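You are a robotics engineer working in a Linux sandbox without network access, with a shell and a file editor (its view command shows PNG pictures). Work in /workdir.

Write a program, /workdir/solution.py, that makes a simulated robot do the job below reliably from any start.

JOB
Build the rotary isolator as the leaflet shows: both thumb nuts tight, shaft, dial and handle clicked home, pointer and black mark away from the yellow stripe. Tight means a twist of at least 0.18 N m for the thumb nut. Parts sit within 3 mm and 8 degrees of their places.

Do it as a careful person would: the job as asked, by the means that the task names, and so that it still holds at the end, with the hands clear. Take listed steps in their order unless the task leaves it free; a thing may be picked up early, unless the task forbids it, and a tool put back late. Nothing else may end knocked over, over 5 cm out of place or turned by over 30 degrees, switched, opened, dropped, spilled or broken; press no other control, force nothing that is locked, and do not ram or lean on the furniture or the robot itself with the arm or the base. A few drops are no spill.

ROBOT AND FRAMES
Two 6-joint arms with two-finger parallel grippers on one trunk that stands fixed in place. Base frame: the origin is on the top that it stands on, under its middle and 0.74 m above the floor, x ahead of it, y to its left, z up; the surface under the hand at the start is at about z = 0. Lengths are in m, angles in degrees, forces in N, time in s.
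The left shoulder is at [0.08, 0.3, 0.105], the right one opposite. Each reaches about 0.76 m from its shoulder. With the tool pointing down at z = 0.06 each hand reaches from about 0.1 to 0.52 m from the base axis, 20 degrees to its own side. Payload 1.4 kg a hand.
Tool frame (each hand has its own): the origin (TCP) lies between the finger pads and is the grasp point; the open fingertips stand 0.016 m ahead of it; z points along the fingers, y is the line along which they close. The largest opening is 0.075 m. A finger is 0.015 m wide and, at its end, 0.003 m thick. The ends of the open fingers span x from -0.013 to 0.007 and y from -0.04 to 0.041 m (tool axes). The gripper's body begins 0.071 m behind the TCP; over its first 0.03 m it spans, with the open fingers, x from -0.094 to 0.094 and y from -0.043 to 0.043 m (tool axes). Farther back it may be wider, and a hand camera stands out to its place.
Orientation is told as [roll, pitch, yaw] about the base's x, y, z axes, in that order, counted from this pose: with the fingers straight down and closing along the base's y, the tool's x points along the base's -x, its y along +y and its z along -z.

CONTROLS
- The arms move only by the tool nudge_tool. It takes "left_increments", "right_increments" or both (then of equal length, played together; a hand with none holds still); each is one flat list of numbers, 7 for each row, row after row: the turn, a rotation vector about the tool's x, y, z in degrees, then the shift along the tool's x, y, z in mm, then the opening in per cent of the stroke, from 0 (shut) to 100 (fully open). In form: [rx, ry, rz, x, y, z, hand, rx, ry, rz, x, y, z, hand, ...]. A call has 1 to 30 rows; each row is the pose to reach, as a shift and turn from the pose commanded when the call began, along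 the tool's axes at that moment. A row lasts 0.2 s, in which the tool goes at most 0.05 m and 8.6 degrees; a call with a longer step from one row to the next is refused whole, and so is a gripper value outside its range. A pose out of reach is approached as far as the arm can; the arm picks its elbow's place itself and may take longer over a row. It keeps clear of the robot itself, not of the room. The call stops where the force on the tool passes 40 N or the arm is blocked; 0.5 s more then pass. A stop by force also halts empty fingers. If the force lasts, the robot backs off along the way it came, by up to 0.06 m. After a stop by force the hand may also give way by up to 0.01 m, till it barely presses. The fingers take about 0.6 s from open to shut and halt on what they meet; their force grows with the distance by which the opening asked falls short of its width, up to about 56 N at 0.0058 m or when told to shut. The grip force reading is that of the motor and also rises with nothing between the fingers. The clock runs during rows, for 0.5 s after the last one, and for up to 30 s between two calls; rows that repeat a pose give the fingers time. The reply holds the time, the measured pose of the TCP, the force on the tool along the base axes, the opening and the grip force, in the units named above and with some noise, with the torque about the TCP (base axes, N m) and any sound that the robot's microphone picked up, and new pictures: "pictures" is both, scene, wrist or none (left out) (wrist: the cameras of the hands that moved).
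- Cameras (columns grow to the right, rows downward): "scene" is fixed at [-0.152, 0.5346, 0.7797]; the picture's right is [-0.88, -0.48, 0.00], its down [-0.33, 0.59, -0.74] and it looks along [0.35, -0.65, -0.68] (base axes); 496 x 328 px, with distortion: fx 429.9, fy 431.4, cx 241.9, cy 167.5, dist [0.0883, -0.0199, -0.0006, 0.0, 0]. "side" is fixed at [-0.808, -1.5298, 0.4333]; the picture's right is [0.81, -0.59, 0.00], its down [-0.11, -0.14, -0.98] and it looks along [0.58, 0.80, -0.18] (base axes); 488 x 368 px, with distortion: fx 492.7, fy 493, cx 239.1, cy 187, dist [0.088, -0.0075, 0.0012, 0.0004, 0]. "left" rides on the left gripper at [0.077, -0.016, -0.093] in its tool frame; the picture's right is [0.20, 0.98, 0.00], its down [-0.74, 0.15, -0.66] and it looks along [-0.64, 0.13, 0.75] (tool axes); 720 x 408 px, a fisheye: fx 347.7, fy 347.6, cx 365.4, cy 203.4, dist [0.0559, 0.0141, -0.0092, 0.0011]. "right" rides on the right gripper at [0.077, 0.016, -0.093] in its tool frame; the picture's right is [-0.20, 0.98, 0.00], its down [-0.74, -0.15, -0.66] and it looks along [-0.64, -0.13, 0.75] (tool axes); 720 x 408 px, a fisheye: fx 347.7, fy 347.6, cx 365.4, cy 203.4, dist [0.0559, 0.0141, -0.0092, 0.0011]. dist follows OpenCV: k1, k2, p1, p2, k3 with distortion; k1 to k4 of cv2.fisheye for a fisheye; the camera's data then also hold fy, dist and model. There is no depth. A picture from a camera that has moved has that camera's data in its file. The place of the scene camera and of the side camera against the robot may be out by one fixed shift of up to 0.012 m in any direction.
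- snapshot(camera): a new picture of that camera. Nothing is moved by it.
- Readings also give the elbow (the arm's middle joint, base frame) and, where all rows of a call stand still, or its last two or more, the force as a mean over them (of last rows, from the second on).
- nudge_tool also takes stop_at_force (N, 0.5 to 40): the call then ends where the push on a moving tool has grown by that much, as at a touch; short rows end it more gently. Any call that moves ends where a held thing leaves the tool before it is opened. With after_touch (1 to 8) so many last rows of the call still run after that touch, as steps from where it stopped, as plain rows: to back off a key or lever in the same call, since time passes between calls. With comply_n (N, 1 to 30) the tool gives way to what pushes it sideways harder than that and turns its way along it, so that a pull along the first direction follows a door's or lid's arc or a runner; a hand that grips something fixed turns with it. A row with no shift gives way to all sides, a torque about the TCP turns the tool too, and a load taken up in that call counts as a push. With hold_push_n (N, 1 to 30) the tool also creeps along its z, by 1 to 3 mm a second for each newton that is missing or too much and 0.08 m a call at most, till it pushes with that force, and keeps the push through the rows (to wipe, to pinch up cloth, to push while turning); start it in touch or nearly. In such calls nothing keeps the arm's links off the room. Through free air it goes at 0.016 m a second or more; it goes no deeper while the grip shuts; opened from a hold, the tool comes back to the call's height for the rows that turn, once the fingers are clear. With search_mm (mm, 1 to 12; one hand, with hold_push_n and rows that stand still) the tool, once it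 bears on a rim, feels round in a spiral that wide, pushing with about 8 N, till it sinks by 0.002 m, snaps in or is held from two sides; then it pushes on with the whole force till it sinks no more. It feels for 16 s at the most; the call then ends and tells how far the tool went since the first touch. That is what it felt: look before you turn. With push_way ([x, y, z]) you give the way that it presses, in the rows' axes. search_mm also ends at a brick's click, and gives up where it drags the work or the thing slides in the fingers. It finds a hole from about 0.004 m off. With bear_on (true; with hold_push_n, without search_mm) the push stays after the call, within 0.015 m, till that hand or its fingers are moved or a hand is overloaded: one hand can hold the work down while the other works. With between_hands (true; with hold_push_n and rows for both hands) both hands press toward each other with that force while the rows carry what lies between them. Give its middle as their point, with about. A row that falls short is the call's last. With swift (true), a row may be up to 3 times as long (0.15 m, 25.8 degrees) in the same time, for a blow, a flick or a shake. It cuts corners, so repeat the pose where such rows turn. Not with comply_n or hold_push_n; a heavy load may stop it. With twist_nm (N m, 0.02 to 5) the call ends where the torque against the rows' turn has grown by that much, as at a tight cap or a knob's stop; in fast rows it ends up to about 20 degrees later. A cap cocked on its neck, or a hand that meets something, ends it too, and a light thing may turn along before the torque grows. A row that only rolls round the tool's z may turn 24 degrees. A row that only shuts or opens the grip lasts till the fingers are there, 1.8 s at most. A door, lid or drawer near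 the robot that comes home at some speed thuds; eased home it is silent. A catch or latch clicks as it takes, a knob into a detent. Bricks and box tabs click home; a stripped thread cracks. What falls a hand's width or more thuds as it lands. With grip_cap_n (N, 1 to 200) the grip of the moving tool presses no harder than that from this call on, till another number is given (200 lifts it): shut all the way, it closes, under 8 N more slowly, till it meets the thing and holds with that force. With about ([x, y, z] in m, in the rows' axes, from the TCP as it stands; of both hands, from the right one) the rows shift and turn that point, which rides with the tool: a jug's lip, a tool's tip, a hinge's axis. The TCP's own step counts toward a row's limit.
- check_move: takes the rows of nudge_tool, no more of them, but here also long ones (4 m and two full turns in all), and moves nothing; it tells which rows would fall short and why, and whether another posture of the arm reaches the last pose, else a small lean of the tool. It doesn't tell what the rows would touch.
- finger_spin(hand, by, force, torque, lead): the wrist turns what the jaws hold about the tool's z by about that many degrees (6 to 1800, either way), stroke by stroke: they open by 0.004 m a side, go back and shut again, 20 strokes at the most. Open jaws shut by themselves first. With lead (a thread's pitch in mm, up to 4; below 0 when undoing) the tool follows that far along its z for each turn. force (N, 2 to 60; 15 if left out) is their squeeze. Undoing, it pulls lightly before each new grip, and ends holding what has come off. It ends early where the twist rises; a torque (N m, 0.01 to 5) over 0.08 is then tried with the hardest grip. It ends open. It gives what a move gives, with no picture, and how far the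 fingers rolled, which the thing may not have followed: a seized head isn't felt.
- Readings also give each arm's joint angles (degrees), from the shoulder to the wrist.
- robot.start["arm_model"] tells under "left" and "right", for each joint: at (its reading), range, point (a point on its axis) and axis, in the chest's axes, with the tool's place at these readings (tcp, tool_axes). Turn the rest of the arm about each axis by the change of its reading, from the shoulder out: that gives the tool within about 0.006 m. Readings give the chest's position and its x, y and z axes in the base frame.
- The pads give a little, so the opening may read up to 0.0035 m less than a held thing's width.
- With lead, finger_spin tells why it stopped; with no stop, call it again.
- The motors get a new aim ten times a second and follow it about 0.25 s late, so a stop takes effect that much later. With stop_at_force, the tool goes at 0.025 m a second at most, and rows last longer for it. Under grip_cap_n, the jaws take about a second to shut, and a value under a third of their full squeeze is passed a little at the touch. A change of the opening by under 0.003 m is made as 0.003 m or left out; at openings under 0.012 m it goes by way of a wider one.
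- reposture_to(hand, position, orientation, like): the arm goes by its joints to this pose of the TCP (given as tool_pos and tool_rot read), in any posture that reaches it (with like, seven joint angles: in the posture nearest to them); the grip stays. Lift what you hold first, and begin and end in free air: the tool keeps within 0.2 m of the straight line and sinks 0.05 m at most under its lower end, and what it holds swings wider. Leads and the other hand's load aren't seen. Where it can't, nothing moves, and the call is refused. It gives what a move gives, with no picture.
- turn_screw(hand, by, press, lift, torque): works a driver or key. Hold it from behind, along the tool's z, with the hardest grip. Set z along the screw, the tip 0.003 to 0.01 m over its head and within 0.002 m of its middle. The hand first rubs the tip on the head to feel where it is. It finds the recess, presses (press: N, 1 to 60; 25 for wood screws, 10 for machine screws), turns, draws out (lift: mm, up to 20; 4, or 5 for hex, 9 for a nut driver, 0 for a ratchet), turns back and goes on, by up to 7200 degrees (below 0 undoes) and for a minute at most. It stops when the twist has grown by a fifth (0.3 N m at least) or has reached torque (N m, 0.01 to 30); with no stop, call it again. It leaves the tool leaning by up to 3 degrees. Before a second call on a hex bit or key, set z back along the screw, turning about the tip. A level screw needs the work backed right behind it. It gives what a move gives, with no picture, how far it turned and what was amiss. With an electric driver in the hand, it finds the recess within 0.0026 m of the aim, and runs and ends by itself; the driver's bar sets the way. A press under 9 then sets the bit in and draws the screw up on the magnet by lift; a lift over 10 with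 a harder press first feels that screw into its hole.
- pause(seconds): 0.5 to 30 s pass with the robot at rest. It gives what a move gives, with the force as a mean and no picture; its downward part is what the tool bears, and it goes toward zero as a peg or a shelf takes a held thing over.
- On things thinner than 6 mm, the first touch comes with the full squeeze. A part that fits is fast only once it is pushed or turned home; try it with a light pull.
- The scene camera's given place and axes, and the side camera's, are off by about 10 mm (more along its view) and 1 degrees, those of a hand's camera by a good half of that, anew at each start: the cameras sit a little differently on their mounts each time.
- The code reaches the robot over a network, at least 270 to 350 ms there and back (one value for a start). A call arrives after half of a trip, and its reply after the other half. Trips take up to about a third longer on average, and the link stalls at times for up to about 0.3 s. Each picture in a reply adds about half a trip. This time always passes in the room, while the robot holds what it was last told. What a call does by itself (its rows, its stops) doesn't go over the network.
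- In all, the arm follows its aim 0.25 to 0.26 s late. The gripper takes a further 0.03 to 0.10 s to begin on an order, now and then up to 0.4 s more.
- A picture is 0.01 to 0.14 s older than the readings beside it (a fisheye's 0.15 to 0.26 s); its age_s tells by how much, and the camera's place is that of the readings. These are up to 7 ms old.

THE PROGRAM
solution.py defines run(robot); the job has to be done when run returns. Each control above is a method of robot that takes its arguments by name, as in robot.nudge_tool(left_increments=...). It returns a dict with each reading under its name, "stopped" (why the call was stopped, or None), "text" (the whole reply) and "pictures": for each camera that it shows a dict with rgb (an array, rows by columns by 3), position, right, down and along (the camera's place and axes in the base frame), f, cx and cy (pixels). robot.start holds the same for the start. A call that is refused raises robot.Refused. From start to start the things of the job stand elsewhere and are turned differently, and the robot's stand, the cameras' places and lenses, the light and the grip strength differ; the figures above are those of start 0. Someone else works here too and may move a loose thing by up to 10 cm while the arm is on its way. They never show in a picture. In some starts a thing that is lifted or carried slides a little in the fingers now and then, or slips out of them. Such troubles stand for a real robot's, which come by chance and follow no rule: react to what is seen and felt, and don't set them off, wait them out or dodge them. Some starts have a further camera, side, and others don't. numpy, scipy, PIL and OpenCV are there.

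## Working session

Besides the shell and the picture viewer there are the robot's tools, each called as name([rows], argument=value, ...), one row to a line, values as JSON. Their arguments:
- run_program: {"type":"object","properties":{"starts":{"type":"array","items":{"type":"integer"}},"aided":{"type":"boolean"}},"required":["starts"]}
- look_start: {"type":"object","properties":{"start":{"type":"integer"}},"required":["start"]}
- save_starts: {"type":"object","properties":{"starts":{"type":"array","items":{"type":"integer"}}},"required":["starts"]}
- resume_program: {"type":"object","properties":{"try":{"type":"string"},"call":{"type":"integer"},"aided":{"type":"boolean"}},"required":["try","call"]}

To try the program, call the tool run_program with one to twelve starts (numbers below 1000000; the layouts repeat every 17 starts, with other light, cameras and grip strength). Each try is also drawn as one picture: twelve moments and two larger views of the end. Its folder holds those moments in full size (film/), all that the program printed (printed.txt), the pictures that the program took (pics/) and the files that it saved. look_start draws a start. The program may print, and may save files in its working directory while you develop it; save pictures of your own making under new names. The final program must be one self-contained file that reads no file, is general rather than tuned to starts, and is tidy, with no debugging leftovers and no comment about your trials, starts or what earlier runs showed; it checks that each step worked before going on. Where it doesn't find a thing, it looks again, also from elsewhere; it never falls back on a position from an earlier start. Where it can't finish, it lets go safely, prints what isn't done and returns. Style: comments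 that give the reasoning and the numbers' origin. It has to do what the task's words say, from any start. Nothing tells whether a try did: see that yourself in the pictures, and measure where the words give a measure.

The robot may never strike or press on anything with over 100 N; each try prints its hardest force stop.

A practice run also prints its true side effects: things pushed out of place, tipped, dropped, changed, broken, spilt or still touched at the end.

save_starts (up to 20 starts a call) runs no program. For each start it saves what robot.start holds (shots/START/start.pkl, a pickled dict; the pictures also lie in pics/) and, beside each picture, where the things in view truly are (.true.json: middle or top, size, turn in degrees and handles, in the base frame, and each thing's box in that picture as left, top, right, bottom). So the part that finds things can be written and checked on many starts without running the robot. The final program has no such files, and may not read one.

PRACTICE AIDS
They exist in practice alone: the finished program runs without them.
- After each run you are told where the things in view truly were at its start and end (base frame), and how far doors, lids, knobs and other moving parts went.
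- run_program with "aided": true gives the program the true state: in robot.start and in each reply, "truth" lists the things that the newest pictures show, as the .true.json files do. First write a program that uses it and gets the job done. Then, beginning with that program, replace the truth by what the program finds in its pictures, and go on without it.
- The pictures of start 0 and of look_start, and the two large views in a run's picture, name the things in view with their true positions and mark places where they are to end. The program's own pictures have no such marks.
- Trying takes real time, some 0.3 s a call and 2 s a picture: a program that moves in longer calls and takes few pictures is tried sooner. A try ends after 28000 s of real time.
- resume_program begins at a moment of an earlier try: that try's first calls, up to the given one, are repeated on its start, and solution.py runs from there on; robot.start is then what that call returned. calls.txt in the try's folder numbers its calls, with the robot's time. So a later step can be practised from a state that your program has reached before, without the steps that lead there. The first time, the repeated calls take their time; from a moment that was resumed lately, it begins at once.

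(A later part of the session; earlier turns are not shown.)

```bash
cd /workdir; diff -ru dev/src_051 dev/src | head -900
```

```text
diff -ru dev/src_051/b_shapes.py dev/src/b_shapes.py
--- dev/src_051/b_shapes.py	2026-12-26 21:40:31.175833661 +0000
+++ dev/src/b_shapes.py	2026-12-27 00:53:04.403439068 +0000
@@ -150,11 +150,6 @@
     return shift(z=half) @ pose((0, np.pi / 2 + (half - 3.8) / 87.6, 0)) @ shift(yaw=(1 - quarter) * np.pi / 2)
 
 
-# A dropped nut or cam may come to rest on its rim, here with its top toward +x.
-ON_RIM = {"nut": shift(z=12.6) @ pose((0, np.pi / 2, 0)) @ shift(z=-8, yaw=15 * DEG),
-          "cam": shift(z=9.5) @ pose((0, np.pi / 2, 0)) @ shift(z=-5.5)}
-
-
 def frame_walls(width, depth, wall, y, foot, top, colour):
     return ([(rect(width, wall, 0, y + s * (depth - wall) / 2), foot, top, colour) for s in (-1, 1)]
             + [(rect(wall, depth - 2 * wall, s * (width - wall) / 2, y), foot, top, colour) for s in (-1, 1)])
@@ -193,7 +188,7 @@
                     [(oval(6, x=s * 13.4, sides=10), BRIDGE_SIDE + 0.9, "rivet") for s in (-1, 1)], step=1.3),
     "end plate": plate_shape(),
     "nut": Shape([(oval(26, sides=12), 3, 13, "black"), (oval(12, sides=12), 0, 3, "brass")],
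-                 [(oval(6.5), 13, None)], step=1.3),
+                 [(oval(6.5), 13, None)], step=1.3, holes_below=[(oval(6.5), 0)]),
     "dial": Shape([(rect(56, 56), 15.5, 24, "orange"), (rect(24, 24), 0, 15.5, "orange")],
                   [(oval(12), 24, None), (rect(8, 8, 0, 24), 24, "ink")], step=2),
     "handle": Shape([(oval(38, sides=32), 0, 12, "red"),
@@ -203,6 +198,28 @@
 # The faces of a fallen shaft's foot may lie in such deep shade that their white doesn't show.
 FALLEN_SHAFT = Shape([(rect(26, 20), 0, 6, "any"), (rect(7.6, 7.6), 6, 93.6, "steel")], step=2)
 
+
+def grounded(shape, at):
+    """This pose, raised or lowered till the shape touches the table."""
+    return shift(z=-place(at, shape.corners)[:, 2].min()) @ at
+
+
+def tipped(kind, angle, turn=0):
+    """Pose of a part that is turned about its axis and then tipped toward +x, in degrees."""
+    shape = SHAPES[kind]
+    return grounded(shape, pose((0, angle * DEG, 0)) @ shift(yaw=turn * DEG) @ pose(at=-shape.middle))
+
+
+# How else a dropped part can rest: on its rim, upside down, or on two edges, whose places give the angle.
+STANCES = {"nut": [tipped("nut", 90, 15), tipped("nut", 180)], "cam": [tipped("cam", 90)], "dial": [tipped("dial", 44)],
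+           "handle": [tipped("handle", 127.4)] + [tipped("handle", 90, turn) for turn in range(0, 180, 45)],
+           # A search may have been led to the shaft's foot or to its middle.
+           "shaft": [shift(-x) @ fallen_shaft(quarter) for x in (3, 50) for quarter in (0, 1)]}
+# Upside down, a cam or a nut has much the same outline.  Listed are spots on top where another
+# colour may show, plain spots, and whether it shows when upright: a cam's marks do, a nut's collar doesn't.
+TOP_SPOTS = {"cam": (np.vstack([rect(1.4, 1.6, 0, y) for y in (-9.4, 9.4)]), rect(13.6, 5), True),
+             "nut": (oval(9.3, sides=12), oval(19, sides=12), False)}
+
 # The gripper in the tool's frame, from the robot's description and pictures of the hand.  A
 # finger is a wedge that widens to -x and thickens outward; its y counts from its pad.
 TIP_Z = 16.0
@@ -226,6 +243,8 @@
 
 
 FINGER_POINTS, BODY_POINTS = np.unique(wire(FINGER, 11), axis=0), wire(HAND_BODY, 30)
+# What comes nearest the table when the hand leans: its body, and the heels of the fingers.
+HEEL_POINTS = np.vstack([BODY_POINTS, FINGER_SECTIONS[4] + [0, 15, 0], FINGER_SECTIONS[4] - [0, 40, 0]])
 # The robot's own fixtures: the camera pole at the origin, and each arm's plate and column.
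 FIXTURES = Solids([np.vstack([raised(oval(105, sides=8), 0, 60), raised(oval(70, x=-110, sides=8), 450)])]
                   + [raised(outline + [60, y], foot, top) for y in (-300, 300) for outline, foot, top in
diff -ru dev/src_051/e_world.py dev/src/e_world.py
--- dev/src_051/e_world.py	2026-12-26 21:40:31.175899221 +0000
+++ dev/src/e_world.py	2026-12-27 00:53:04.403987138 +0000
@@ -62,6 +62,9 @@
         self.last = np.zeros(3)                 # where it was before it went missing
         self.taken_from = self.left_at = None   # its pose when it was last picked up, and let go
         self.grade = 1.0                        # of the last fit that was believed
+        self.leeway = 0.0                       # by how much a hand may cut its margins to get it
+        self.leans = False                      # whether it may rest on another thing
+        self.searches = 0                       # pictures that it has been searched for in vain
 
     @property
     def world(self):
@@ -79,6 +82,15 @@
     def toppled(self):
         return bool(self.roll) or self.pose[2, 2] < 0.5
 
+    @property
+    def handled(self):
+        return self.taken_from is not None
+
+    @property
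+    def elusive(self):
+        """Dropped, and not to be seen lying by itself."""
+        return self.handled and self.searches > 2
+
     def looks(self, at):
         """The shape to look for, with the thing at this pose."""
         return FALLEN_SHAFT if self.kind == "shaft" and at[2, 2] < 0.5 else self.shape
@@ -130,6 +142,7 @@
 CELL = 3.0                                      # the chart of the table
 CHART = np.stack(np.meshgrid(np.arange(-200, 800, CELL), np.arange(-850, 700, CELL), [0.0]), -1)[:, :, 0]
 FINGER_OUTLINE_OPENING = 70.0
+FAR = 30.0                                      # gaps beyond this are not worked out
 
 
 class World:
@@ -155,13 +168,51 @@
 
     def put(self, thing, parent, at, mm, degrees):
         """Give a thing a new parent and pose, known this well along the parent's axes."""
-        thing.parent, thing.pose, thing.misses = parent, at, 0
+        thing.parent, thing.pose, thing.misses, thing.leans = parent, at, 0, False
         self.belief.loosen(thing, "pose", upright_spread(at, mm, degrees), keep=0)
 
     def put_on_table(self, thing, at, mm, degrees):
-        """A part stands flat on the table; one that has fallen over may rest on another's edge."""
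-        height, tilt = (0.15, 0.1) if at[2, 2] > 0.5 else (2.0, 3.0)
+        """A part stands flat on the table, and one that has fallen over lies less exactly.  One
+        that was dropped may lean on others or lie on top, also on one that it hides."""
+        perched = place(at, thing.shape.corners)[:, 2].min() > 1
+        leans = thing.elusive or thing.handled and bool(perched or self.clearance(thing, at[None])[0] < 3)
+        height, tilt = (4 + 8 * perched, 11) if leans else (0.15, 0.1) if at[2, 2] > 0.99 else (1.0, 3.0)
         self.put(thing, None, at, (mm, mm, height), (tilt, tilt, degrees))
+        thing.leans = leans
+
+    def keep_above_table(self, thing):
+        """A corner that seems to be under the table is taken as a measurement that it is on it."""
+        for _ in range(3):
+            heights, up = place(thing.pose, thing.shape.corners)[:, 2], thing.pose[2, :3]
+            if heights.min() < -0.7:
+                rise = np.outer(np.eye(6)[0], np.r_[up, np.cross(thing.shape.corners[heights.argmin()], up)])
+                self.belief.correct(self.belief.rates({(thing, "pose"): rise}), -heights.min() * np.eye(6)[0],
+                                    0.7 ** 2 * np.eye(6))
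+
+    @staticmethod
+    def part_gap(poses, shape, other):
+        """Gap between a shape at each of these poses in another's frame, and that other."""
+        gap = np.full(len(poses), FAR)
+        near = other.distance(place(poses, shape.middle[None])[:, 0]) < shape.radius + FAR
+        if near.any():
+            gap[near] = np.minimum(other.distance(place(poses[near], shape.hull_points)).min(1),
+                                   shape.distance(place(invert(poses[near]), other.hull_points)).min(1))
+        return np.minimum(gap, FAR)
+
+    def clearance(self, thing, poses):
+        """Gap between a thing at each of these poses and all the others."""
+        gaps = [self.part_gap(invert(t.world) @ poses, thing.shape, t.shape) for t in self.found() if t is not thing]
+        return np.min(gaps + [np.full(len(poses), FAR)], axis=0)
+
+    def lose(self, thing):
+        """Note that a thing is not where it was thought to be.  If it was only glimpsed there after
+        it fell, the place where it fell stays the better lead."""
+        for arm in self.arms:
+            if arm.held is thing:
+                arm.held = None
+        if thing.parent or thing.seen > 2 or not thing.handled:
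+            thing.last = thing.world[:3, 3]
+        thing.parent = thing.pose = None
 
     def found(self):
         return [t for t in self.things if t.pose is not None and not (t.parent is self.base and self.base.pose is None)]
@@ -247,7 +298,8 @@
         if norm(middle) > 520 or middle[2] < 0:
             return None, False
         sight = Sight(picture, thing.looks(thing.world), view, self.cover(arm, thing))
-        if len(sight.edges) < 25 or sight.share < (0.2 if thing.parent or thing is self.base else 0.55):
+        least = 0.2 if thing.parent or thing is self.base else 0.4 if thing.leans else 0.55
+        if len(sight.edges) < 25 or sight.share < least:
             return None, False
         doubt = self.belief.spread_of(rates) + np.diag(spreads(0.2, 0.3) ** 2)
         return match(sight, view, doubt), sight.share > 0.6 and np.trace(doubt[:3, :3]) < 12 ** 2
@@ -275,6 +327,13 @@
             self.belief.correct(rates, fit.offset, fit.noise)
             self.fits[thing], thing.misses, thing.grade = fit, 0, fit.grade
             thing.seen += 1
+            if thing.leans:
+                self.keep_above_table(thing)
+            if may_shift and self.turned_over(thing, fit):
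+                over = pose((np.pi * (thing.pose[2, 2] > 0), 0, 0)) @ pose(at=-thing.shape.middle)
+                at = shift(*thing.middle, yaw_of(thing.pose)) @ over
+                self.put_on_table(thing, at if thing.leans else grounded(thing.shape, at), 3, 10)
+                self.follow(arm, picture, thing, may_shift=False)
         elif good and thing is arm.held and may_shift:      # it has crept in the fingers
             self.belief.loosen(thing, "pose", np.diag(spreads(1.5, 1.5) ** 2))
             self.follow(arm, picture, thing, may_shift=False)
@@ -341,6 +400,23 @@
             return 0
         return np.nanargmax(merits) * 2 * np.pi / count
 
+    @staticmethod
+    def turned_over(thing, fit):
+        """Whether a close picture shows that a dropped cam or nut lies the other way up than was thought."""
+        if thing.kind not in TOP_SPOTS or thing.parent or not thing.handled or abs(thing.pose[2, 2]) < 0.9:
+            return False
+        *spots, when_upright = TOP_SPOTS[thing.kind]
+        picture, upright, colours = fit.sight.picture, thing.pose[2, 2] > 0, []
+        for points in (place(fit.view, raised(some, thing.shape.top * upright)) for some in spots):
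+            pixels = picture.lens.project(points)
+            clear = picture.lens.shows(pixels) & ~fit.sight.hidden(points) & (norm(points) < 240)
+            if clear.sum() < 4:
+                return False
+            colours.append(sample(picture.colours.astype(np.float32), pixels[None, clear])[0])
+        # Brightness counts less, as a shadow may cross the top.  A plain top comes to 0.08 at most.
+        shows = np.percentile(norm((colours[0] - np.median(colours[1], axis=0)) * [1, 1, 0.3]), 75) > 0.13
+        return (shows == when_upright) != upright
+
     def refind(self, arm, picture, thing, mm, degrees):
         """Try a thing that a picture did not confirm once more, as if it had shifted this far."""
         if thing not in self.fits:
@@ -366,8 +442,10 @@
             cv2.fillConvexPoly(mask, cv2.convexHull(arm.lens.project(points).astype(np.int32)), 1)
         return cv2.dilate(mask, np.ones((13, 13)))
 
-    def leads(self, arm, picture, kind):
-        """Places on the table where a patch of the kind's paint lies, ringed by bare table."""
+    def leads(self, arm, picture, thing):
+        """Places on the table where a patch of a thing's paint lies, ringed by bare table.  For an
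+        elusive thing any patch near where it fell will do, and it may lie on whatever is in line with that."""
+        kind, eye = thing.kind, (arm.tool @ arm.mount)[:3, 3]
         paint, height, width = PAINT[kind]
         pixels, shown = self.charted(arm, arm.tool @ arm.mount, height)
         shown &= sample(self.finger_mask(arm), pixels, cv2.INTER_NEAREST) == 0
@@ -378,12 +456,30 @@
         bare = np.where(shown, sample(picture.table.astype(np.float32), pixels), np.float32(0.5))
         size = np.ptp(SHAPES[kind].corners[:, :2], axis=0).max() / CELL
         ring = cv2.GaussianBlur(bare, (0, 0), size)
-        merit = patch * np.minimum(ring / 0.55, 1) ** 2
-        shown &= norm(CHART - (arm.tool @ arm.mount)[:3, 3]) < 520
-        peaks = merit == cv2.dilate(merit, np.ones((int(size), int(size))))
-        rows, columns = np.nonzero(peaks & (merit > 0.2) & shown)
-        spots = CHART[rows, columns][np.argsort(-merit[rows, columns])]
-        return spots[self.vacant(spots)][:6]
+        shown &= norm(CHART - eye) < 520
+
+        def peaks(merit):
+            rows, columns = np.nonzero((merit == cv2.dilate(merit, np.ones((int(size),) * 2))) & (merit > 0.2) & shown)
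+            return CHART[rows, columns][np.argsort(-merit[rows, columns])]
+
+        spots = peaks(patch * np.minimum(ring / 0.55, 1) ** 2)
+        spots = list(spots[self.vacant(spots)][:6])
+        more = peaks(patch) if thing.elusive else np.zeros((0, 3))
+        more = more[(norm((more - thing.last)[:, :2]) < 200) & self.unclaimed(eye, more + height * UP, kind)]
+        for spot, z in itertools.product(more[:5], (0, 16, 34, 52, 70)):
+            spot = spot + (eye - height * UP - spot) * z / (eye[2] - height)
+            below = min((t.shape.distance(place(invert(t.world), spot[None]))[0] for t in self.found()), default=FAR)
+            if -12 < below < 10 if z else all(norm(spot - other) > 7 for other in spots):
+                spots.append(spot)
+        return spots
+
+    def unclaimed(self, eye, points, kind, also=()):
+        """Which points are not in line with something known that has this kind's paint."""
+        known = [(t.shape, t.world) for t in self.found() if PAINT[t.kind][0] == PAINT[kind][0] or t in also]
+        known += [(FIXTURES, pose())] + [(LEAFLET, self.leaflet)] * (self.leaflet is not None)
+        ends = eye + (points - eye) * eye[2] / (eye[2] - points[:, 2:])
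+        return ~np.any([shape.hides(place(invert(at), eye[None])[0], place(invert(at), ends), 1.0)
+                        for shape, at in known], axis=0)
 
     def vacant(self, spots):
         """Which spots on the table nothing known stands on."""
@@ -392,9 +488,10 @@
         return np.all([shape.distance(place(invert(at), spots + 3 * UP)) > 6 for shape, at in known], axis=0)
 
     @staticmethod
-    def credit(fit):
+    def credit(fit, lenient):
< truncated lines 259-523 >
...   # so that the hand comes from 37 mm away
+            if place(lands @ grip.held, HEEL_POINTS)[:, 2].min() > 8:
+                found.append(grip)
     return found
 
 
 class Handler(Mover):
     """Takes parts from the table and sets them down."""
 
-    def descents(self, arm, tools, rise, opening, needed, ignore=(), load=None, upright=False):
+    def descents(self, arm, tools, rise, opening, needed, ignore=(), load=None, upright=False, leeway=0.0):
         """Cost of coming from `rise` away onto each of the tool poses, along the fingers or else
         `upright`, with at least the `needed` gap to the things; infinite where that can't be done."""
         cost = np.zeros(len(tools))
         rise, opening = np.broadcast_arrays(rise, opening, cost)[:2]
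         if len(tools) > LOT:
-            return in_lots(lambda i: self.descents(arm, tools[i], rise[i], opening[i], needed, ignore, load, upright),
-                           np.arange(len(tools)))
+            return in_lots(lambda i: self.descents(arm, tools[i], rise[i], opening[i], needed, ignore, load, upright,
+                                                   leeway), np.arange(len(tools)))
         q, back = arm.solve(tools)[0], rise[:, None] * (UP if upright else -tools[:, :3, 2])
         for share in (0, 1, 0.15, 0.4, 0.7):
             for width in np.unique(opening[np.isfinite(cost)]):
@@ -154,9 +169,9 @@
                 keep = np.isfinite(cost[i])
                 if keep.any():
                     i, at, there, play = i[keep], at[keep], there[keep], play[keep]
-                    room = self.room_gap(arm, there, width, load, parked=True)
+                    room = self.room_gap(arm, there, width, load, parked=True, leeway=leeway)
                     near = self.things_gap(at, width, ignore, load) - needed
-                    floor = place(at, BODY_POINTS)[..., 2].min(1) - 8
+                    floor = place(at, HEEL_POINTS)[..., 2].min(1) - 8
                     worst = np.minimum(np.minimum(room, near), floor)
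                     cost[i] += np.where(worst < 0, np.inf, 0.6 / (1 + np.abs(worst) / 2) + 0.6 / play
                                         + 1 / (1 + (room / 6) ** 2))
@@ -166,12 +181,15 @@
     def rise_for(thing, grip):
         return thing.shape.top - grip.low + 22
 
-    def grip_costs(self, arm, thing, places, choice):
+    def grip_costs(self, arm, thing, places, choice, leeway=0.0):
         """Cost of each grip (columns) on the thing if it stood at each of the places (rows)."""
         tools = (places[:, None] @ np.array([g.tool for g in choice])).reshape(-1, 4, 4)
         rise, opening, own = np.tile([(self.rise_for(thing, g), g.opening, g.cost) for g in choice], (len(places), 1)).T
-        needed = 0.0 if thing.parent is self.base else 3.0
-        return (self.descents(arm, tools, rise, opening, needed, [thing]) + own).reshape(len(places), -1)
+        needed = 0.0 if thing.parent is self.base else 3 - leeway / 6
+        costs = self.descents(arm, tools, rise, opening, needed, [thing], leeway=leeway) + own
+        # With a part that lies tilted, the lower finger could meet the table.
+        tips = tools[:, 2, 3] + TIP_Z * tools[:, 2, 2] - np.abs(tools[:, 2, 1]) * opening / 2
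+        return np.where(tips < 1.5, np.inf, costs).reshape(len(places), -1)
 
     def landing_costs(self, arm, thing, places, grip):
         """Cost of setting the thing down from this grip at each of the places."""
@@ -181,7 +199,9 @@
     def best_grips(self, arm, thing, choice, added=0.0, count=1):
         """The cheapest grips on a thing where it lies, each with its cost.  A grip that has
         failed on this thing costs more, and so do those from the same side."""
-        costs = self.grip_costs(arm, thing, thing.world[None], choice)[0] + added
+        if not choice:
+            return []
+        costs = self.grip_costs(arm, thing, thing.world[None], choice, thing.leeway)[0] + added
         costs += [sum(1.5 + 2 * (key == g.key) for side, key in thing.tried if (side, key[1]) == (arm.side, g.key[1]))
                   for g in choice]
         return [(costs[i], choice[i]) for i in np.argsort(costs)[:count] if costs[i] < np.inf]
@@ -212,16 +232,9 @@
                 return off
             self.step(arm, arm.between(arm.q, arm.eased(arm.solve(goal, arm.q)[0]), pace=0.2), still=1)
 
-    def lose(self, thing):
-        """Note that a thing is not where it was thought to be."""
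-        for arm in self.arms:
-            if arm.held is thing:
-                arm.held = None
-        thing.last, thing.parent, thing.pose = thing.world[:3, 3], None, None
-
     def confirm(self, arm, picture, thing):
         """Make sure of a loose thing in a picture from just above it."""
-        self.refind(arm, picture, thing, (6, 6, 0), (0, 0, 10))
+        self.refind(arm, picture, thing, (6, 6, 4 * thing.leans), (8 * thing.leans, 8 * thing.leans, 10))
         if thing.kind == "bridge" and self.allow_for_roll(arm, picture, thing):
             raise Trouble("the bridge does not lie as it should")
         if thing not in self.fits:
@@ -236,7 +249,7 @@
             aimed = thing.world
             above = aimed @ grip.tool @ shift(z=-self.rise_for(thing, grip))
             self.confirm(arm, self.travel(arm, above, opening=grip.opening), thing)
-            if self.grip_costs(arm, thing, thing.world[None], [grip])[0, 0] == np.inf:
+            if self.grip_costs(arm, thing, thing.world[None], [grip], thing.leeway)[0, 0] == np.inf:
                 break
             change = untwist(invert(aimed) @ thing.world)
             if norm(change[:3]) < 8 and norm(change[3:]) < 8 * DEG:
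@@ -246,8 +259,11 @@
         raise Trouble(f"the {thing.kind} can't be taken from this side")
 
     def pick(self, arm, thing, grip):
-        """Take a part, coming and going along the fingers; off the shaft or a stud it goes straight up."""
-        rise, threaded = self.rise_for(thing, grip), thing.parent is self.base and thing.kind != "bridge"
+        """Take a part, coming and going along the fingers.  One that leans on another goes straight
+        up, and one that is or may be on the shaft or a stud does so till it is clear of them."""
+        rise, leans = self.rise_for(thing, grip), thing.leans
+        among = leans and thing.middle[2] > BLOCK_TOP and norm((thing.middle - self.base.middle)[:2]) < 45
+        threaded = among or thing.parent is self.base and thing.kind != "bridge"
         tips = np.array([[0, s * grip.width / 2, TIP_Z] for s in (1, -1)])
 
         def goal(back=0.0):
@@ -256,10 +272,11 @@
         thing.tried.append((arm.side, grip.key))
         self.hover(arm, thing, grip)
         # Half way down the picture is sharper, and the fingers still stand over the part.
-        self.slide(arm, goal(rise - 16), still=1)
+        gently = {"stop_at_force": 16} if thing.leeway or leans else {}
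+        self.slide(arm, goal(rise - 16), still=1, **gently)
         self.settle(arm, goal(rise - 16), tips, 1.5, tries=1)
         self.confirm(arm, self.look(arm), thing)
-        self.slide(arm, goal(1.0), step=6.0, still=1)
+        self.slide(arm, goal(1.0), step=6.0, still=1, **gently)
         if self.settle(arm, goal(), tips, 0.7, tries=3) > 2.5:
             raise Trouble(f"the fingers don't get down round the {thing.kind}")
         self.step(arm, arm.q[None], still=5, opening=0.0)
@@ -270,14 +287,15 @@
             self.belief.loosen(thing, "pose", np.diag(spreads((4, 4, 0), (0, 0, 8)) ** 2))
             raise Trouble(f"the fingers did not close on the {thing.kind} as they should")
         if thing.parent is None:
-            thing.taken_from = thing.world
+            thing.taken_from, thing.searches = thing.world, 0
         # The closing fingers centre the part and turn it square to them.
         off = untwist(invert(arm.tool) @ thing.world @ grip.tool)
         self.put(thing, arm, twist(off * [1, 0, 1, 0, 1, 0]) @ invert(grip.held), (0.7, 0.4, 0.7), (0.7, 1.0, 1.5))
-        if grip.rough:
+        if grip.rough or leans:
             self.belief.loosen(thing, "pose", np.diag(spreads((3, 3, 1.5), (4, 4, 12)) ** 2))
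         arm.held, arm.width, arm.grip, arm.tries, thing.grade = thing, arm.opening, grip, 0, 1.0
-        away = (SHAFT_TOP + 12 - thing.world[2, 3]) * UP if threaded else -max(rise - 10, 26) * arm.tool[:3, 2]
+        away = max(rise - 10, 26) * (UP if leans else -arm.tool[:3, 2])
+        away = (SHAFT_TOP + 12 - thing.world[2, 3]) * UP if threaded else away
         self.slide(arm, pose(at=away) @ arm.tool, step=4.0 if threaded else 8.0, look=True)
         self.check_load(arm)
 
@@ -327,7 +345,7 @@
 
         try:
             self.travel(arm, goal(45 if thing.misses else 24))
-            thing.tried = []
+            thing.tried, thing.leeway = [], 0.0
         except NoWay:
             at = thing.taken_from
             self.travel(arm, goal(24))
@@ -336,10 +354,11 @@
             self.slide(arm, goal(5), step=5.0, still=1)
             self.settle(arm, goal(5), place(thing.pose, thing.shape.corners), 1.5, tries=2)
         self.sink(arm, goal(-1), 1.5)
-        lies = thing.kind in ACROSS and at[2, 2] < 0.5
-        stands = shift(*(thing.world - at)[:2, 3]) @ at if lies else shift(*thing.world[:2, 3], yaw=yaw_of(thing.world))
+        stays = shift(*thing.world[:2, 3], yaw=yaw_of(thing.world)), (2, 2, 0.15), (0.1, 0.1, 3)
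+        if thing.kind in ACROSS and at[2, 2] < 0.5:
+            stays = shift(*(thing.world - at)[:2, 3]) @ at, (2, 2, 1.5), 7
         away = -(thing.shape.top - max(arm.grip.low - 30, 0) + 20) * arm.tool[:3, 2]
-        self.confirm(arm, self.let_go(arm, away, None, stands, (2, 2, 0.15), (0.1, 0.1, 3)), thing)
+        self.confirm(arm, self.let_go(arm, away, None, *stays), thing)
 
     def free_places(self, thing, count=500):
         """Poses on the bare table before the robot, with room for the fingers round the thing."""
@@ -352,9 +371,7 @@
                           -(corners[..., :2] @ self.fences[:, :2].T + self.fences[:, 2]).max((1, 2)))
         if self.leaflet is not None:
             room = np.minimum(room, LEAFLET.distance(place(invert(self.leaflet), corners + UP)).min(1))
-        for other in self.found():
-            if other is not thing:
-                room = np.minimum(room, self.part_gap(invert(other.world) @ places, thing.shape, other.shape))
+        room = np.minimum(room, self.clearance(thing, places))
         return places[room >= min(22, room.max())]
 
     def move_over(self, thing, taker, wanted, raising=True):
@@ -396,10 +413,14 @@
                 if total.min() < best[0]:
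                     best = total.min(), arm, grip, places[total.argmin()]
         if best[0] == np.inf and fallen and raising:
-            width, low, high, along_it = ACROSS[thing.kind]
-            return self.move_over(thing, taker, {Grip(along_it[-1], 0, 35, width, low, high, 0): 0.0}, raising=False)
+            width, heights, _ = ACROSS[thing.kind]
+            to_raise = Grip(heights[-1] - thing.shape.middle[2], 0, 35, width, max(width / 2 - 6, 2.5), width / 2 + 6, 0)
+            return self.move_over(thing, taker, {to_raise: 0.0}, raising=False)
         if best[0] == np.inf:
-            raise Trouble(f"no hand can get at the {thing.kind}")
+            # For a part at the table's edge or at the leaflet, the next tries give up the 10 mm
+            # margin, and at last as much again, feeling their way.
+            thing.leeway = min(thing.leeway + 10, 20)
+            raise NoGrip(f"no hand can get at the {thing.kind}")
         _, arm, grip, at = best
         self.log("move", None, None, thing.kind, arm.side, grip.key, best[0], at[:2, 3], yaw_of(at) / DEG)
         if arm.held is not thing:
diff -ru dev/src_051/h_job.py dev/src/h_job.py
--- dev/src_051/h_job.py	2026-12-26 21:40:31.175984371 +0000
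+++ dev/src/h_job.py	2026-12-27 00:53:28.578240695 +0000
@@ -77,7 +77,10 @@
         """A part of this kind that is not built in yet; it is searched for if need be.  One in a
         hand or lying wrongly on the base comes first."""
         self.insist_on(kind, lambda: self.unbuilt(kind))
-        return min(self.unbuilt(kind), key=lambda t: (t.parent is None, norm(t.middle - self.base.middle)))
+        thing = min(self.unbuilt(kind), key=lambda t: (t.parent is None, norm(t.middle - self.base.middle)))
+        if thing.parent is None and (thing.leans or thing.pose[2, 2] < 0.99):
+            self.examine(thing)
+        return thing
 
     def take_stock(self):
         """Look for loose things that are no longer where they were: they may now be in the way."""
@@ -88,10 +91,23 @@
                 self.look_for(lambda: thing.pose is not None, thing.last)
         self.insist_on("base", lambda: self.base.pose is not None)
 
+    def put_aside(self, thing):
+        self.move_over(thing, self.fitter, {GRIPS[thing.kind][0]: 0.0})
+
+    def make_room(self, thing):
+        """Take away the loose part that stands nearest to one that no hand can get at."""
+        gaps = {t: self.part_gap((invert(t.world) @ thing.world)[None], thing.shape, t.shape)[0]
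+                for t in self.found() if t.parent is None and t not in (thing, self.base)}
+        if thing.parent is None and thing.leeway > 10 and min(gaps.values(), default=FAR) < 20:
+            self.put_aside(min(gaps, key=gaps.get))
+
     def fetch(self, step):
         """Get the part into the fitting hand in such a way that it can be fitted; returns the seat.
         After three tries with one hold, the part is set down and taken anew."""
         arm = self.fitter
+        for hand in self.arms:
+            if hand.held is not None and hand.held.kind != step.kind:
+                self.put_aside(hand.held)
         for _ in range(6):
             thing, wanted = self.loose_part(step.kind), self.wanted_grips(step)
             takable = thing.parent is None or thing.parent is self.base and thing.kind != "bridge"
@@ -107,7 +123,11 @@
                 if best:
                     self.pick(arm, thing, best[0][1])
                     continue
-            self.move_over(thing, arm, wanted)
+            try:
+                self.move_over(thing, arm, wanted)
+            except NoGrip:
+                self.make_room(thing)
+                raise
         raise Trouble(f"no fit grip on the {step.kind} was got")
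 
     def over(self, arm, seat, height):
diff -ru dev/src_051/j_run.py dev/src/j_run.py
--- dev/src_051/j_run.py	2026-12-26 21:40:31.176022701 +0000
+++ dev/src/j_run.py	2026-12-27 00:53:28.578502605 +0000
@@ -55,7 +55,7 @@
             try:
                 self.retreat(arm)
                 if arm.held is not None:
-                    self.move_over(arm.held, arm, {GRIPS[arm.held.kind][0]: 0.0})
+                    self.put_aside(arm.held)
                 self.rest(arm)
             except Exception as trouble:
                 print(f"The {arm.side} hand is not put away: {trouble}")
```

```bash
cd /workdir/dev; sed -n 95,150p src/g_hands.py; sed -n 376,428p src/g_hands.py; cat fk.sh; cat mkfinal.py
```

```text
def righting_grips(bridge):
    """Grips on the ends of a bridge that has rolled over or lies wrongly in its slot.  It is set
    down with at most 28 degrees of its roll left, from which it falls upright; or else as it is."""
    found = []
    for left, cost in ((np.clip(bridge.roll, -28 * DEG, 28 * DEG), 0), (bridge.roll, 6)):
        for grip in (copy.copy(g) for g in GRIPS["bridge"] if g.width > BRIDGE_SIDE):
            grip.tool = grip.held = invert(rolled(bridge.roll)) @ grip.tool
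            grip.lands, grip.cost = rolled(left), grip.cost + cost
            grip.opening = grip.width + 7 if bridge.parent else grip.opening
            found.append(grip)
    return found


# A part that has fallen over is held across this width, at one of these heights up its axis.  The
# hand would meet the table before a short part is upright, so that is let go at a slant, in degrees,
# at which its centre of mass is 12 degrees or more over the edge of its foot.
ACROSS = {"shaft": (7.6, (33, 53, 70), 0), "nut": (25.2, (8,), 35), "cam": (26, (5.5,), 35), "handle": (38, (6,), 45)}


def grips_on_fallen(thing, raising):
    """Grips to stand a fallen part up, or else to lay it elsewhere.  For the first the hand leans
    to the part's top, and ends leaning the other way.  That turns it too little for a part that
    is upside down, so such a one is first laid on its rim."""
    (width, heights, slant), shape, top = ACROSS[thing.kind], thing.shape, thing.pose[:3, 2]
    tilt, found = np.arccos(top[2].clip(-1, 1)) / DEG, []
    ways, turns = [np.arctan2(top[1], top[0])], [tilt - slant] if raising else [0]
    if tilt > 150 and thing.kind in TOP_SPOTS:
        if raising:
            return []
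        ways, turns = yaw_of(thing.pose) + np.arange(0, 2 * np.pi - 0.01, PERIOD[thing.kind]), [tilt - 104]
        found, over = [copy.copy(g) for g in GRIPS[thing.kind] + rough_grips(thing.kind)], grounded(shape, pose((np.pi, 0, 0)))
        for grip in found:
            grip.tool, grip.held, grip.lands, grip.cost = over @ grip.tool, over @ grip.held, over, grip.cost + 6
    for way, turn in itertools.product(ways, turns):
        lying = invert(shift(*thing.middle[:2], yaw=way)) @ thing.pose      # with its top toward +x
        lands = grounded(shape, pose((0, -turn * DEG, 0)) @ lying)
        if raising:
            lands = shift(yaw=-yaw_of(pose((0, -tilt * DEG, 0)) @ lying)) @ lands
        holds = [(*point, heading, width) for point in place(lying, np.outer(heights, UP)) for heading in (0, 180)]
        if not turn and shape.top < 40 and abs(tilt - 90) < 15:            # by its two faces, too
            holds += [(0, 0, holds[0][2], heading, shape.top) for heading in (90, 270)]
        leans = range(20, 50, 5) if turn else (-35, -25, -12, 0, 12, 25, 35, 45)
        for (x, _, z, heading, across), lean in itertools.product(holds, leans):
            lean *= -1 if turn and heading else 1
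            grip = Grip(x, heading, lean, across, max(z - 6, 2.5), z + 6, 6 * (not turn))
            grip.tool = grip.held = invert(lying) @ grip.tool
            grip.lands, grip.rough, grip.opening = lands, True, across + 12.5
            grip.low = shape.top - 15           # so that the hand comes from 37 mm away
            if place(lands @ grip.held, HEEL_POINTS)[:, 2].min() > 8:
                found.append(grip)
    return found


class Handler(Mover):
    """Takes parts from the table and sets them down."""

    def move_over(self, thing, taker, wanted, raising=True):
        """Bring a part to a place where the taker gets it by one of the `wanted` grips (with
        their costs), or failing that nearer to the base.  A fallen part is stood up on the way;
        if that can't be done from where it lies, it is first laid where it can."""
        places = self.free_places(thing)
        after = 50 + norm(places[:, :3, 3] - self.base.world[:3, 3]) / 10
        after = np.minimum(after, (self.grip_costs(taker, thing, places, list(wanted)) + list(wanted.values())).min(1))
        after += norm(places[:, :3, 3] - thing.world[:3, 3]) / 400
        places, after = places[np.argsort(after)], np.sort(after)

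        def ways_to_take(choice, count):
            return [(cost, arm, g) for arm in self.arms for cost, g in self.best_grips(arm, thing, choice, count=count)]

        fallen = thing.kind in ACROSS and thing.parent is None and thing.toppled
        if isinstance(thing.parent, Arm):
            low = place(invert(thing.pose), PAD_POINTS)[:, 2].min()
            # A part that has swivelled in the fingers may have to be set down on an edge.
            options = []
            for tip in (0, 8, -8, 16, -16):
                grip = Grip(0, 0, 0, thing.parent.width + 1.5, low, low + 99, 0)
                grip.held = invert(thing.pose)
                grip.lands = thing.parent.grip.lands @ pose(tip * DEG * thing.pose[1, :3])
                grip.lands[2, 3] -= place(grip.lands, thing.shape.corners)[:, 2].min()
                options.append((abs(tip), thing.parent, grip))
        elif thing.kind == "bridge" and (thing.toppled or thing.parent):
            options = ways_to_take(righting_grips(thing), 40)
        elif fallen:
            options = ways_to_take(grips_on_fallen(thing, raising), 40)
        else:
            options = ways_to_take(GRIPS[thing.kind], 5)
            if min((o[0] for o in options), default=np.inf) > 6:
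                options += ways_to_take(rough_grips(thing.kind), 5)
        best = (np.inf,)
        for cost, arm, grip in sorted(options, key=lambda o: o[0]):
            if cost + after[0] < best[0]:
                total = cost + after + self.landing_costs(arm, thing, places, grip)
                if total.min() < best[0]:
                    best = total.min(), arm, grip, places[total.argmin()]
        if best[0] == np.inf and fallen and raising:
            width, heights, _ = ACROSS[thing.kind]
            to_raise = Grip(heights[-1] - thing.shape.middle[2], 0, 35, width, max(width / 2 - 6, 2.5), width / 2 + 6, 0)
            return self.move_over(thing, taker, {to_raise: 0.0}, raising=False)
        if best[0] == np.inf:
            # For a part at the table's edge or at the leaflet, the next tries give up the 10 mm
            # margin, and at last as much again, feeling their way.
            thing.leeway = min(thing.leeway + 10, 20)
            raise NoGrip(f"no hand can get at the {thing.kind}")
        _, arm, grip, at = best
        self.log("move", None, None, thing.kind, arm.side, grip.key, best[0], at[:2, 3], yaw_of(at) / DEG)
        if arm.held is not thing:
            self.pick(arm, thing, grip)
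        self.set_down(arm, at @ grip.lands)
#!/bin/bash
cd /workdir/dev; bash build.sh; export OMP_NUM_THREADS=1 OPENBLAS_NUM_THREADS=1
for r in ${@:-028_start30 028_start31 028_start32 028_start33 028_start34 028_start35 028_start36 027_start20 028_start38 028_start39 028_start40 028_start46 027_start24 027_start25 027_start26 027_start27 027_start28}; do echo $r/ck_e.pkl; done | timeout 570 xargs -P2 -n1 python fake.py 2>&1 | grep -vE '^    |^Traceback' | sed -E 's/(brown|black|grey |bridg|end p|handl|shaft|cam|nut|dial)://g; s#/ck_e.pkl##' | cut -c1-200 | uniq | head -40
"""strip the log calls from sol.py and write /workdir/solution.py (or the path given)"""
import re, sys, ast
src = open('/workdir/dev/sol.py').read()
src = re.sub(r'\n\n    def log\(self, \*a, \*\*k\):\n        pass\n', '\n', src)
drop = set()
for n in ast.walk(ast.parse(src)):
    if isinstance(n, ast.Expr) and isinstance(n.value, ast.Call) and ast.unparse(n.value.func) == 'self.log':
        drop |= set(range(n.lineno, n.end_lineno + 1))
src = ''.join(l for i, l in enumerate(src.splitlines(True), 1) if i not in drop)
ast.parse(src); assert '.log(' not in src.replace('np.log(', '')
open(sys.argv[1] if len(sys.argv) > 1 else '/workdir/solution.py', 'w').write(src); print(len(src.splitlines()), 'lines')
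```

```bash
cd /workdir/dev; sed -n 486,611p src/e_world.py; diff -u src_051/f_moves.py src/f_moves.py
```

```text
        known = [(t.shape, t.world) for t in self.found() if not isinstance(t.parent, Arm)]
        known += [(FIXTURES, pose())] + [(LEAFLET, self.leaflet)] * (self.leaflet is not None)
        return np.all([shape.distance(place(invert(at), spots + 3 * UP)) > 6 for shape, at in known], axis=0)

    @staticmethod
    def credit(fit, lenient):
        """How likely a fit is a part, above 1 for a true one.  Bare table has to show round its
        outline, as it doesn't round a piece of another part or a drawing on the leaflet; if that
        is waived, the part has to fit the better."""
        if fit.edge_merit < 0.5 or fit.body_merit < 0.42:
            return 0.0
        picture, back = fit.sight.picture, invert(fit.view)
        _, pixels, normals = fit.sight.outline(fit.view)
        beside = np.vstack([pixels + 3.5 * normals, pixels - 3.5 * normals])
        beside = beside[~fit.sight.shape.hides(back[:3, 3], place(back, 2000 * picture.lens.rays(beside)))]
        bare = sample(picture.table.astype(np.float32), beside[None]).mean() if len(beside) else 0.0
        return fit.merit + 0.5 * np.clip(bare, 0.72 * lenient, 0.85) - 0.25 * max(0.9 - fit.sight.share, 0)

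    @staticmethod
    def shows_bar(picture, view):
        """Whether something lies all along a fallen shaft, whose steel has no colour of its own."""
        pixels = picture.lens.project(place(view, np.outer(np.arange(10, 90, 2), UP)))
        return sample(picture.table.astype(np.float32), pixels[None]).mean() < 0.2

    def try_at(self, arm, picture, thing, spot):
        """Fits of a thing that is about at the spot, at any turn, and once things have been
        handled in any stance.  Yields each fit with its pose, and whether that leans on something."""
        into, hidden = invert(arm.tool @ arm.mount), self.cover(arm, thing)
        step = 12 if thing.shape.radius > 35 else 15
        reach = (6 + 0.3 * thing.shape.radius) * arm.lens.focal[0] / norm(place(into, spot[None])[0])
        stances = [(pose(), np.arange(0, PERIOD.get(thing.kind, 2 * np.pi) / DEG - 1, step))]
        if self.surveyed and not spot[2]:
            stances += [(at, range(0, 360, 6 if thing.kind == "shaft" else 15)) for at in STANCES.get(thing.kind, ())]
        tries = []
        for stance, yaws in stances:
            slid = []
            for at in (shift(*spot, yaw * DEG) @ stance for yaw in yaws):
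                sight = Sight(picture, thing.looks(at), into @ at, hidden, most=200)
                if sight.share > 0.6 and len(sight.edges) > 20:
                    slid.append((*sight.slide(into @ at, reach), at))
            tries += sorted(slid, key=lambda t: -t[0])[:2 if tries else 3]
        tries.sort(key=lambda t: -t[0])
        for merit, view, at in tries[:5]:
            if merit > max(0.3, tries[0][0] - 0.12):
                foot, eye = (invert(into) @ view)[:3, 3], invert(into)[:3, 3]
                at[:2, 3] = (foot - (foot - eye) * (foot[2] - at[2, 3]) / (foot[2] - eye[2]))[:2]
                self.put_on_table(thing, at, 4 + 8 * bool(spot[2]), 7)
                view, rates = self.expect(arm, thing)
                thing.pose, sight = None, Sight(picture, thing.looks(at), view, hidden)
                if len(sight.edges) > 20:
                    # The lead came from this very picture, so only size and tilt are in doubt.
                    sure, ray = self.belief.spread_of(rates), view[:3, :3].T @ view[:3, 3] / norm(view[:3, 3])
                    across = np.c_[np.cross(ray, np.eye(3)), np.zeros((3, 3))]
                    sure -= sure @ across.T @ np.linalg.solve(across @ sure @ across.T + 16 * np.eye(3), across @ sure)
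                    fit = match(sight, view, sure)
                    if fit.merit and (sight.shape is not FALLEN_SHAFT or self.shows_bar(picture, fit.view)):
                        yield fit, at, thing.leans

    def search(self, arm, picture):
        """Look in a picture for the things that are missing.  Where several kinds or stances would
        fit one spot, the likeliest takes it."""
        finds, taken, eye = [], [], (arm.tool @ arm.mount)[:3, 3]
        for kind, thing in {t.kind: t for t in self.missing()}.items():
            thing.searches += 1
            for spot in self.leads(arm, picture, thing):
                for fit, at, leans in self.try_at(arm, picture, thing, spot):
                    # What is built onto the base hides some of it.  Any dark patch looks much like a
                    # nut on its rim, so odd stances are doubted, most of all far from where a part fell.
                    near = norm((at[:3, 3] - thing.last)[:2]) < 170
                    allowance = 0.15 * any(t.parent is thing for t in self.things)
                    allowance -= (0.02 if near else 0.12) * (kind != "shaft" and at[2, 2] < 0.9)
                    finds.append((self.credit(fit, thing.elusive and near) + allowance, thing, fit, at, leans))
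                    self.log("new " + kind, arm.side, fit, finds[-1][0], at[2, 2], leans, spot=spot)
        for credit, sought, fit, at, leans in sorted(finds, key=lambda find: -find[0]):
            thing = next((t for t in [sought] + self.missing() if t.kind == sought.kind and t.pose is None), None)
            middle = place(at, sought.shape.middle[None])
            free = self.unclaimed(eye, middle, sought.kind, taken) if leans else self.vacant(middle * [1, 1, 0])
            if credit > 1 and thing is not None and free[0]:
                self.put_on_table(thing, at, 60, 30)
                view, rates = self.expect(arm, thing)
                self.belief.correct(rates, untwist(invert(view) @ fit.expected @ twist(fit.offset)), fit.noise)
                self.fits[thing], thing.seen, thing.sought = fit, 1, False
                taken.append(thing)
                if norm(thing.pose[:3, 3] - thing.last) > 15:
                    thing.tried = []

    def glimpse(self, arm, picture, anew=True):
        """Chart a picture's bare table; while the calibration is young, all earlier ones anew."""
        clear = self.finger_mask(arm) == 0
        self.glimpses.append((arm, arm.q, (clear * (1 + picture.table)).astype(np.uint8)))
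        if anew:
            self.table, self.viewed = np.zeros((2,) + CHART.shape[:2], bool)
        for arm, q, mask in self.glimpses[0 if anew else -1:]:
            pixels, shown = self.charted(arm, arm.tool_at(q) @ invert(arm.rest) @ arm.mount)
            state = sample(mask, pixels, cv2.INTER_NEAREST) * shown
            self.viewed |= state > 0
            self.table |= cv2.morphologyEx((state == 2).astype(np.uint8), cv2.MORPH_OPEN, np.ones((9, 9))) > 0
        # The table is convex.  Beyond its edges walls and cupboards may rise, so the edges are
        # fences, except those behind the robot.  The arms have room where they stand, seen or not.
        stands = [oval(width, sides=8) + at[:2] for a in self.arms
                  for at, width in ((a.shoulder, 300), (a.home_tool[:3, 3], 120))]
        hull = ConvexHull(np.vstack([CHART[self.table][:, :2]] + stands))
        self.fences = hull.equations[hull.equations[:, 0] > -0.35]
        self.on_table = (CHART[::2, ::2, :2] @ hull.equations[:, :2].T + hull.equations[:, 2]).max(2) < -15

    def find_leaflet(self):
        """The leaflet is a 420 mm front edge with bare table before it and none behind."""
        covered = (self.viewed & ~self.table)[::2, ::2] & self.on_table
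        chart = covered.astype(np.float32) - self.table[::2, ::2]
        x, y = np.meshgrid(*[np.arange(-45, 46) * 2 * CELL] * 2)
        best = (0.0,)
        for yaw in np.arange(-180, 180, 2) * DEG:
            u, v = x * np.cos(yaw) + y * np.sin(yaw), y * np.cos(yaw) - x * np.sin(yaw)
            behind = (np.abs(u) < 210) & (v > 0) & (v < 70)
            before = (np.abs(u) < 250) & (v < 0) & (v > -40)
            beside = (np.abs(u) > 210) & (np.abs(u) < 260) & (v > 0) & (v < 25)
            template = (behind / behind.sum() - (before | beside) / (before | beside).sum()).astype(np.float32)
            merit = cv2.filter2D(chart, -1, template, borderType=cv2.BORDER_CONSTANT)
            row, column = np.unravel_index(merit.argmax(), merit.shape)
            best = max(best, (merit[row, column], *CHART[2 * row, 2 * column, :2], yaw))
        self.log("leaflet", None, None, best)
        if best[0] > 1.1:                       # 2 is a perfect match, and 1 one side of it
            self.leaflet = shift(best[1], best[2], yaw=best[3])

    def log(self, *a, **k):
        pass
--- src_051/f_moves.py	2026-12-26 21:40:31.175852551 +0000
+++ src/f_moves.py	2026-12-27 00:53:04.404287838 +0000
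@@ -2,7 +2,6 @@
 
 # --------------------------------------------------------------------------- moving about
 
-FAR = 30.0                                      # gaps beyond this are not worked out
 SPOTS = CHART[::12, ::12].reshape(-1, 3)
 # The robot won't move nearer to itself than some balls and rods allow; these were fitted, within
 # 4 mm, to what check_move passes.  A ball is x, y, z, radius; a finger's y counts from its pad.
@@ -21,6 +20,10 @@
     """No route was found; nothing has moved."""
 
 
+class NoGrip(Trouble):
+    """No grip was found; nothing has moved."""
+
+
 class Lost(Exception):
     """Something that the job needs was searched for in vain."""
 
@@ -64,16 +67,6 @@
                                    shape.distance(place(invert(in_hand[near]), tips)).min(1))
         return np.minimum(gap, FAR)
 
-    @staticmethod
-    def part_gap(poses, shape, other):
-        """Gap between a shape at each of these poses in another's frame, and that other."""
-        gap = np.full(len(poses), FAR)
-        near = other.distance(place(poses, shape.middle[None])[:, 0]) < shape.radius + FAR
-        if near.any():
-            gap[near] = np.minimum(other.distance(place(poses[near], shape.hull_points)).min(1),
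-                                   shape.distance(place(invert(poses[near]), other.hull_points)).min(1))
-        return np.minimum(gap, FAR)
-
     def own_gap(self, arm, q, opening):
         """Gap of an arm to the pole, the arms' feet and its own shoulder and upper arm: as the
         robot's own check sees it, which goes by the readings, and as it truly is."""
@@ -94,9 +87,9 @@
                  FIXTURES.distance(place(true, arm.mount[None, :3, 3])) - 18]
         return np.concatenate(gaps, 1).min(1)
 
-    def room_gap(self, arm, q, opening, load=None, parked=False):
+    def room_gap(self, arm, q, opening, load=None, parked=False, leeway=0.0):
         """Gap of the arm to the robot, and to the leaflet and the fences less 10 mm for what the
-        chart may be off.  The other arm counts as it stands, or as parked."""
+        chart may be off, plus any leeway.  The other arm counts as it stands, or as parked."""
         def links(arm, q):
             return self.links(place(arm.foot, arm.chain(arm.true_joints(q))[1]))
 
@@ -111,7 +104,7 @@
         theirs = cKDTree(np.vstack([links(other, stands), place(other.tool_at(stands), hand_points(STROKE)[::3])]))
         gaps += [theirs.query(hand[:, ::4])[0].min(1) - LINK_RADIUS - 10,
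                  theirs.query(limbs)[0].min(1) - 2 * LINK_RADIUS - 10]
-        for points, radius in ((hand, 10), (limbs, LINK_RADIUS + 10)):
+        for points, radius in ((hand, 10 - leeway), (limbs, LINK_RADIUS + 10 - leeway)):
             gaps.append(-(points[..., :2] @ self.fences[:, :2].T + self.fences[:, 2]).max((1, 2)) - radius)
             if self.leaflet is not None:
                 # An arm whose camera has not yet seen known things may be 30 mm off the chart.
@@ -359,6 +352,13 @@
         near = np.exp(-0.5 * (norm(SPOTS - around * [1, 1, 0]) / 80) ** 2)
         return self.survey(wanted, near, self.arms, 4) or self.survey(wanted, self.within_reach(), self.arms, 12)
 
+    def examine(self, thing):
+        """A dropped part may lie anyhow, which takes pictures from several sides to tell."""
+        near = np.exp(-0.5 * (norm(SPOTS - thing.middle * [1, 1, 0]) / 25) ** 2)
+        self.survey(lambda: thing.pose is None or thing.seen > 2, near, self.arms, 5)
+        if thing.pose is None:
+            raise Trouble(f"the {thing.kind} is not where it seemed to be")
+
     def insist_on(self, kind, wanted):
         """Search for something that the job can't go on without; the views differ each time."""
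         for _ in range(3):
@@ -370,4 +370,4 @@
         """A loose thing that pictures fail to show where it should be is missing again."""
         for thing in self.found():
             if thing.parent is None and thing.misses >= min(misses, thing.seen):
-                thing.last, thing.pose = thing.pose[:3, 3], None
+                self.lose(thing)
```

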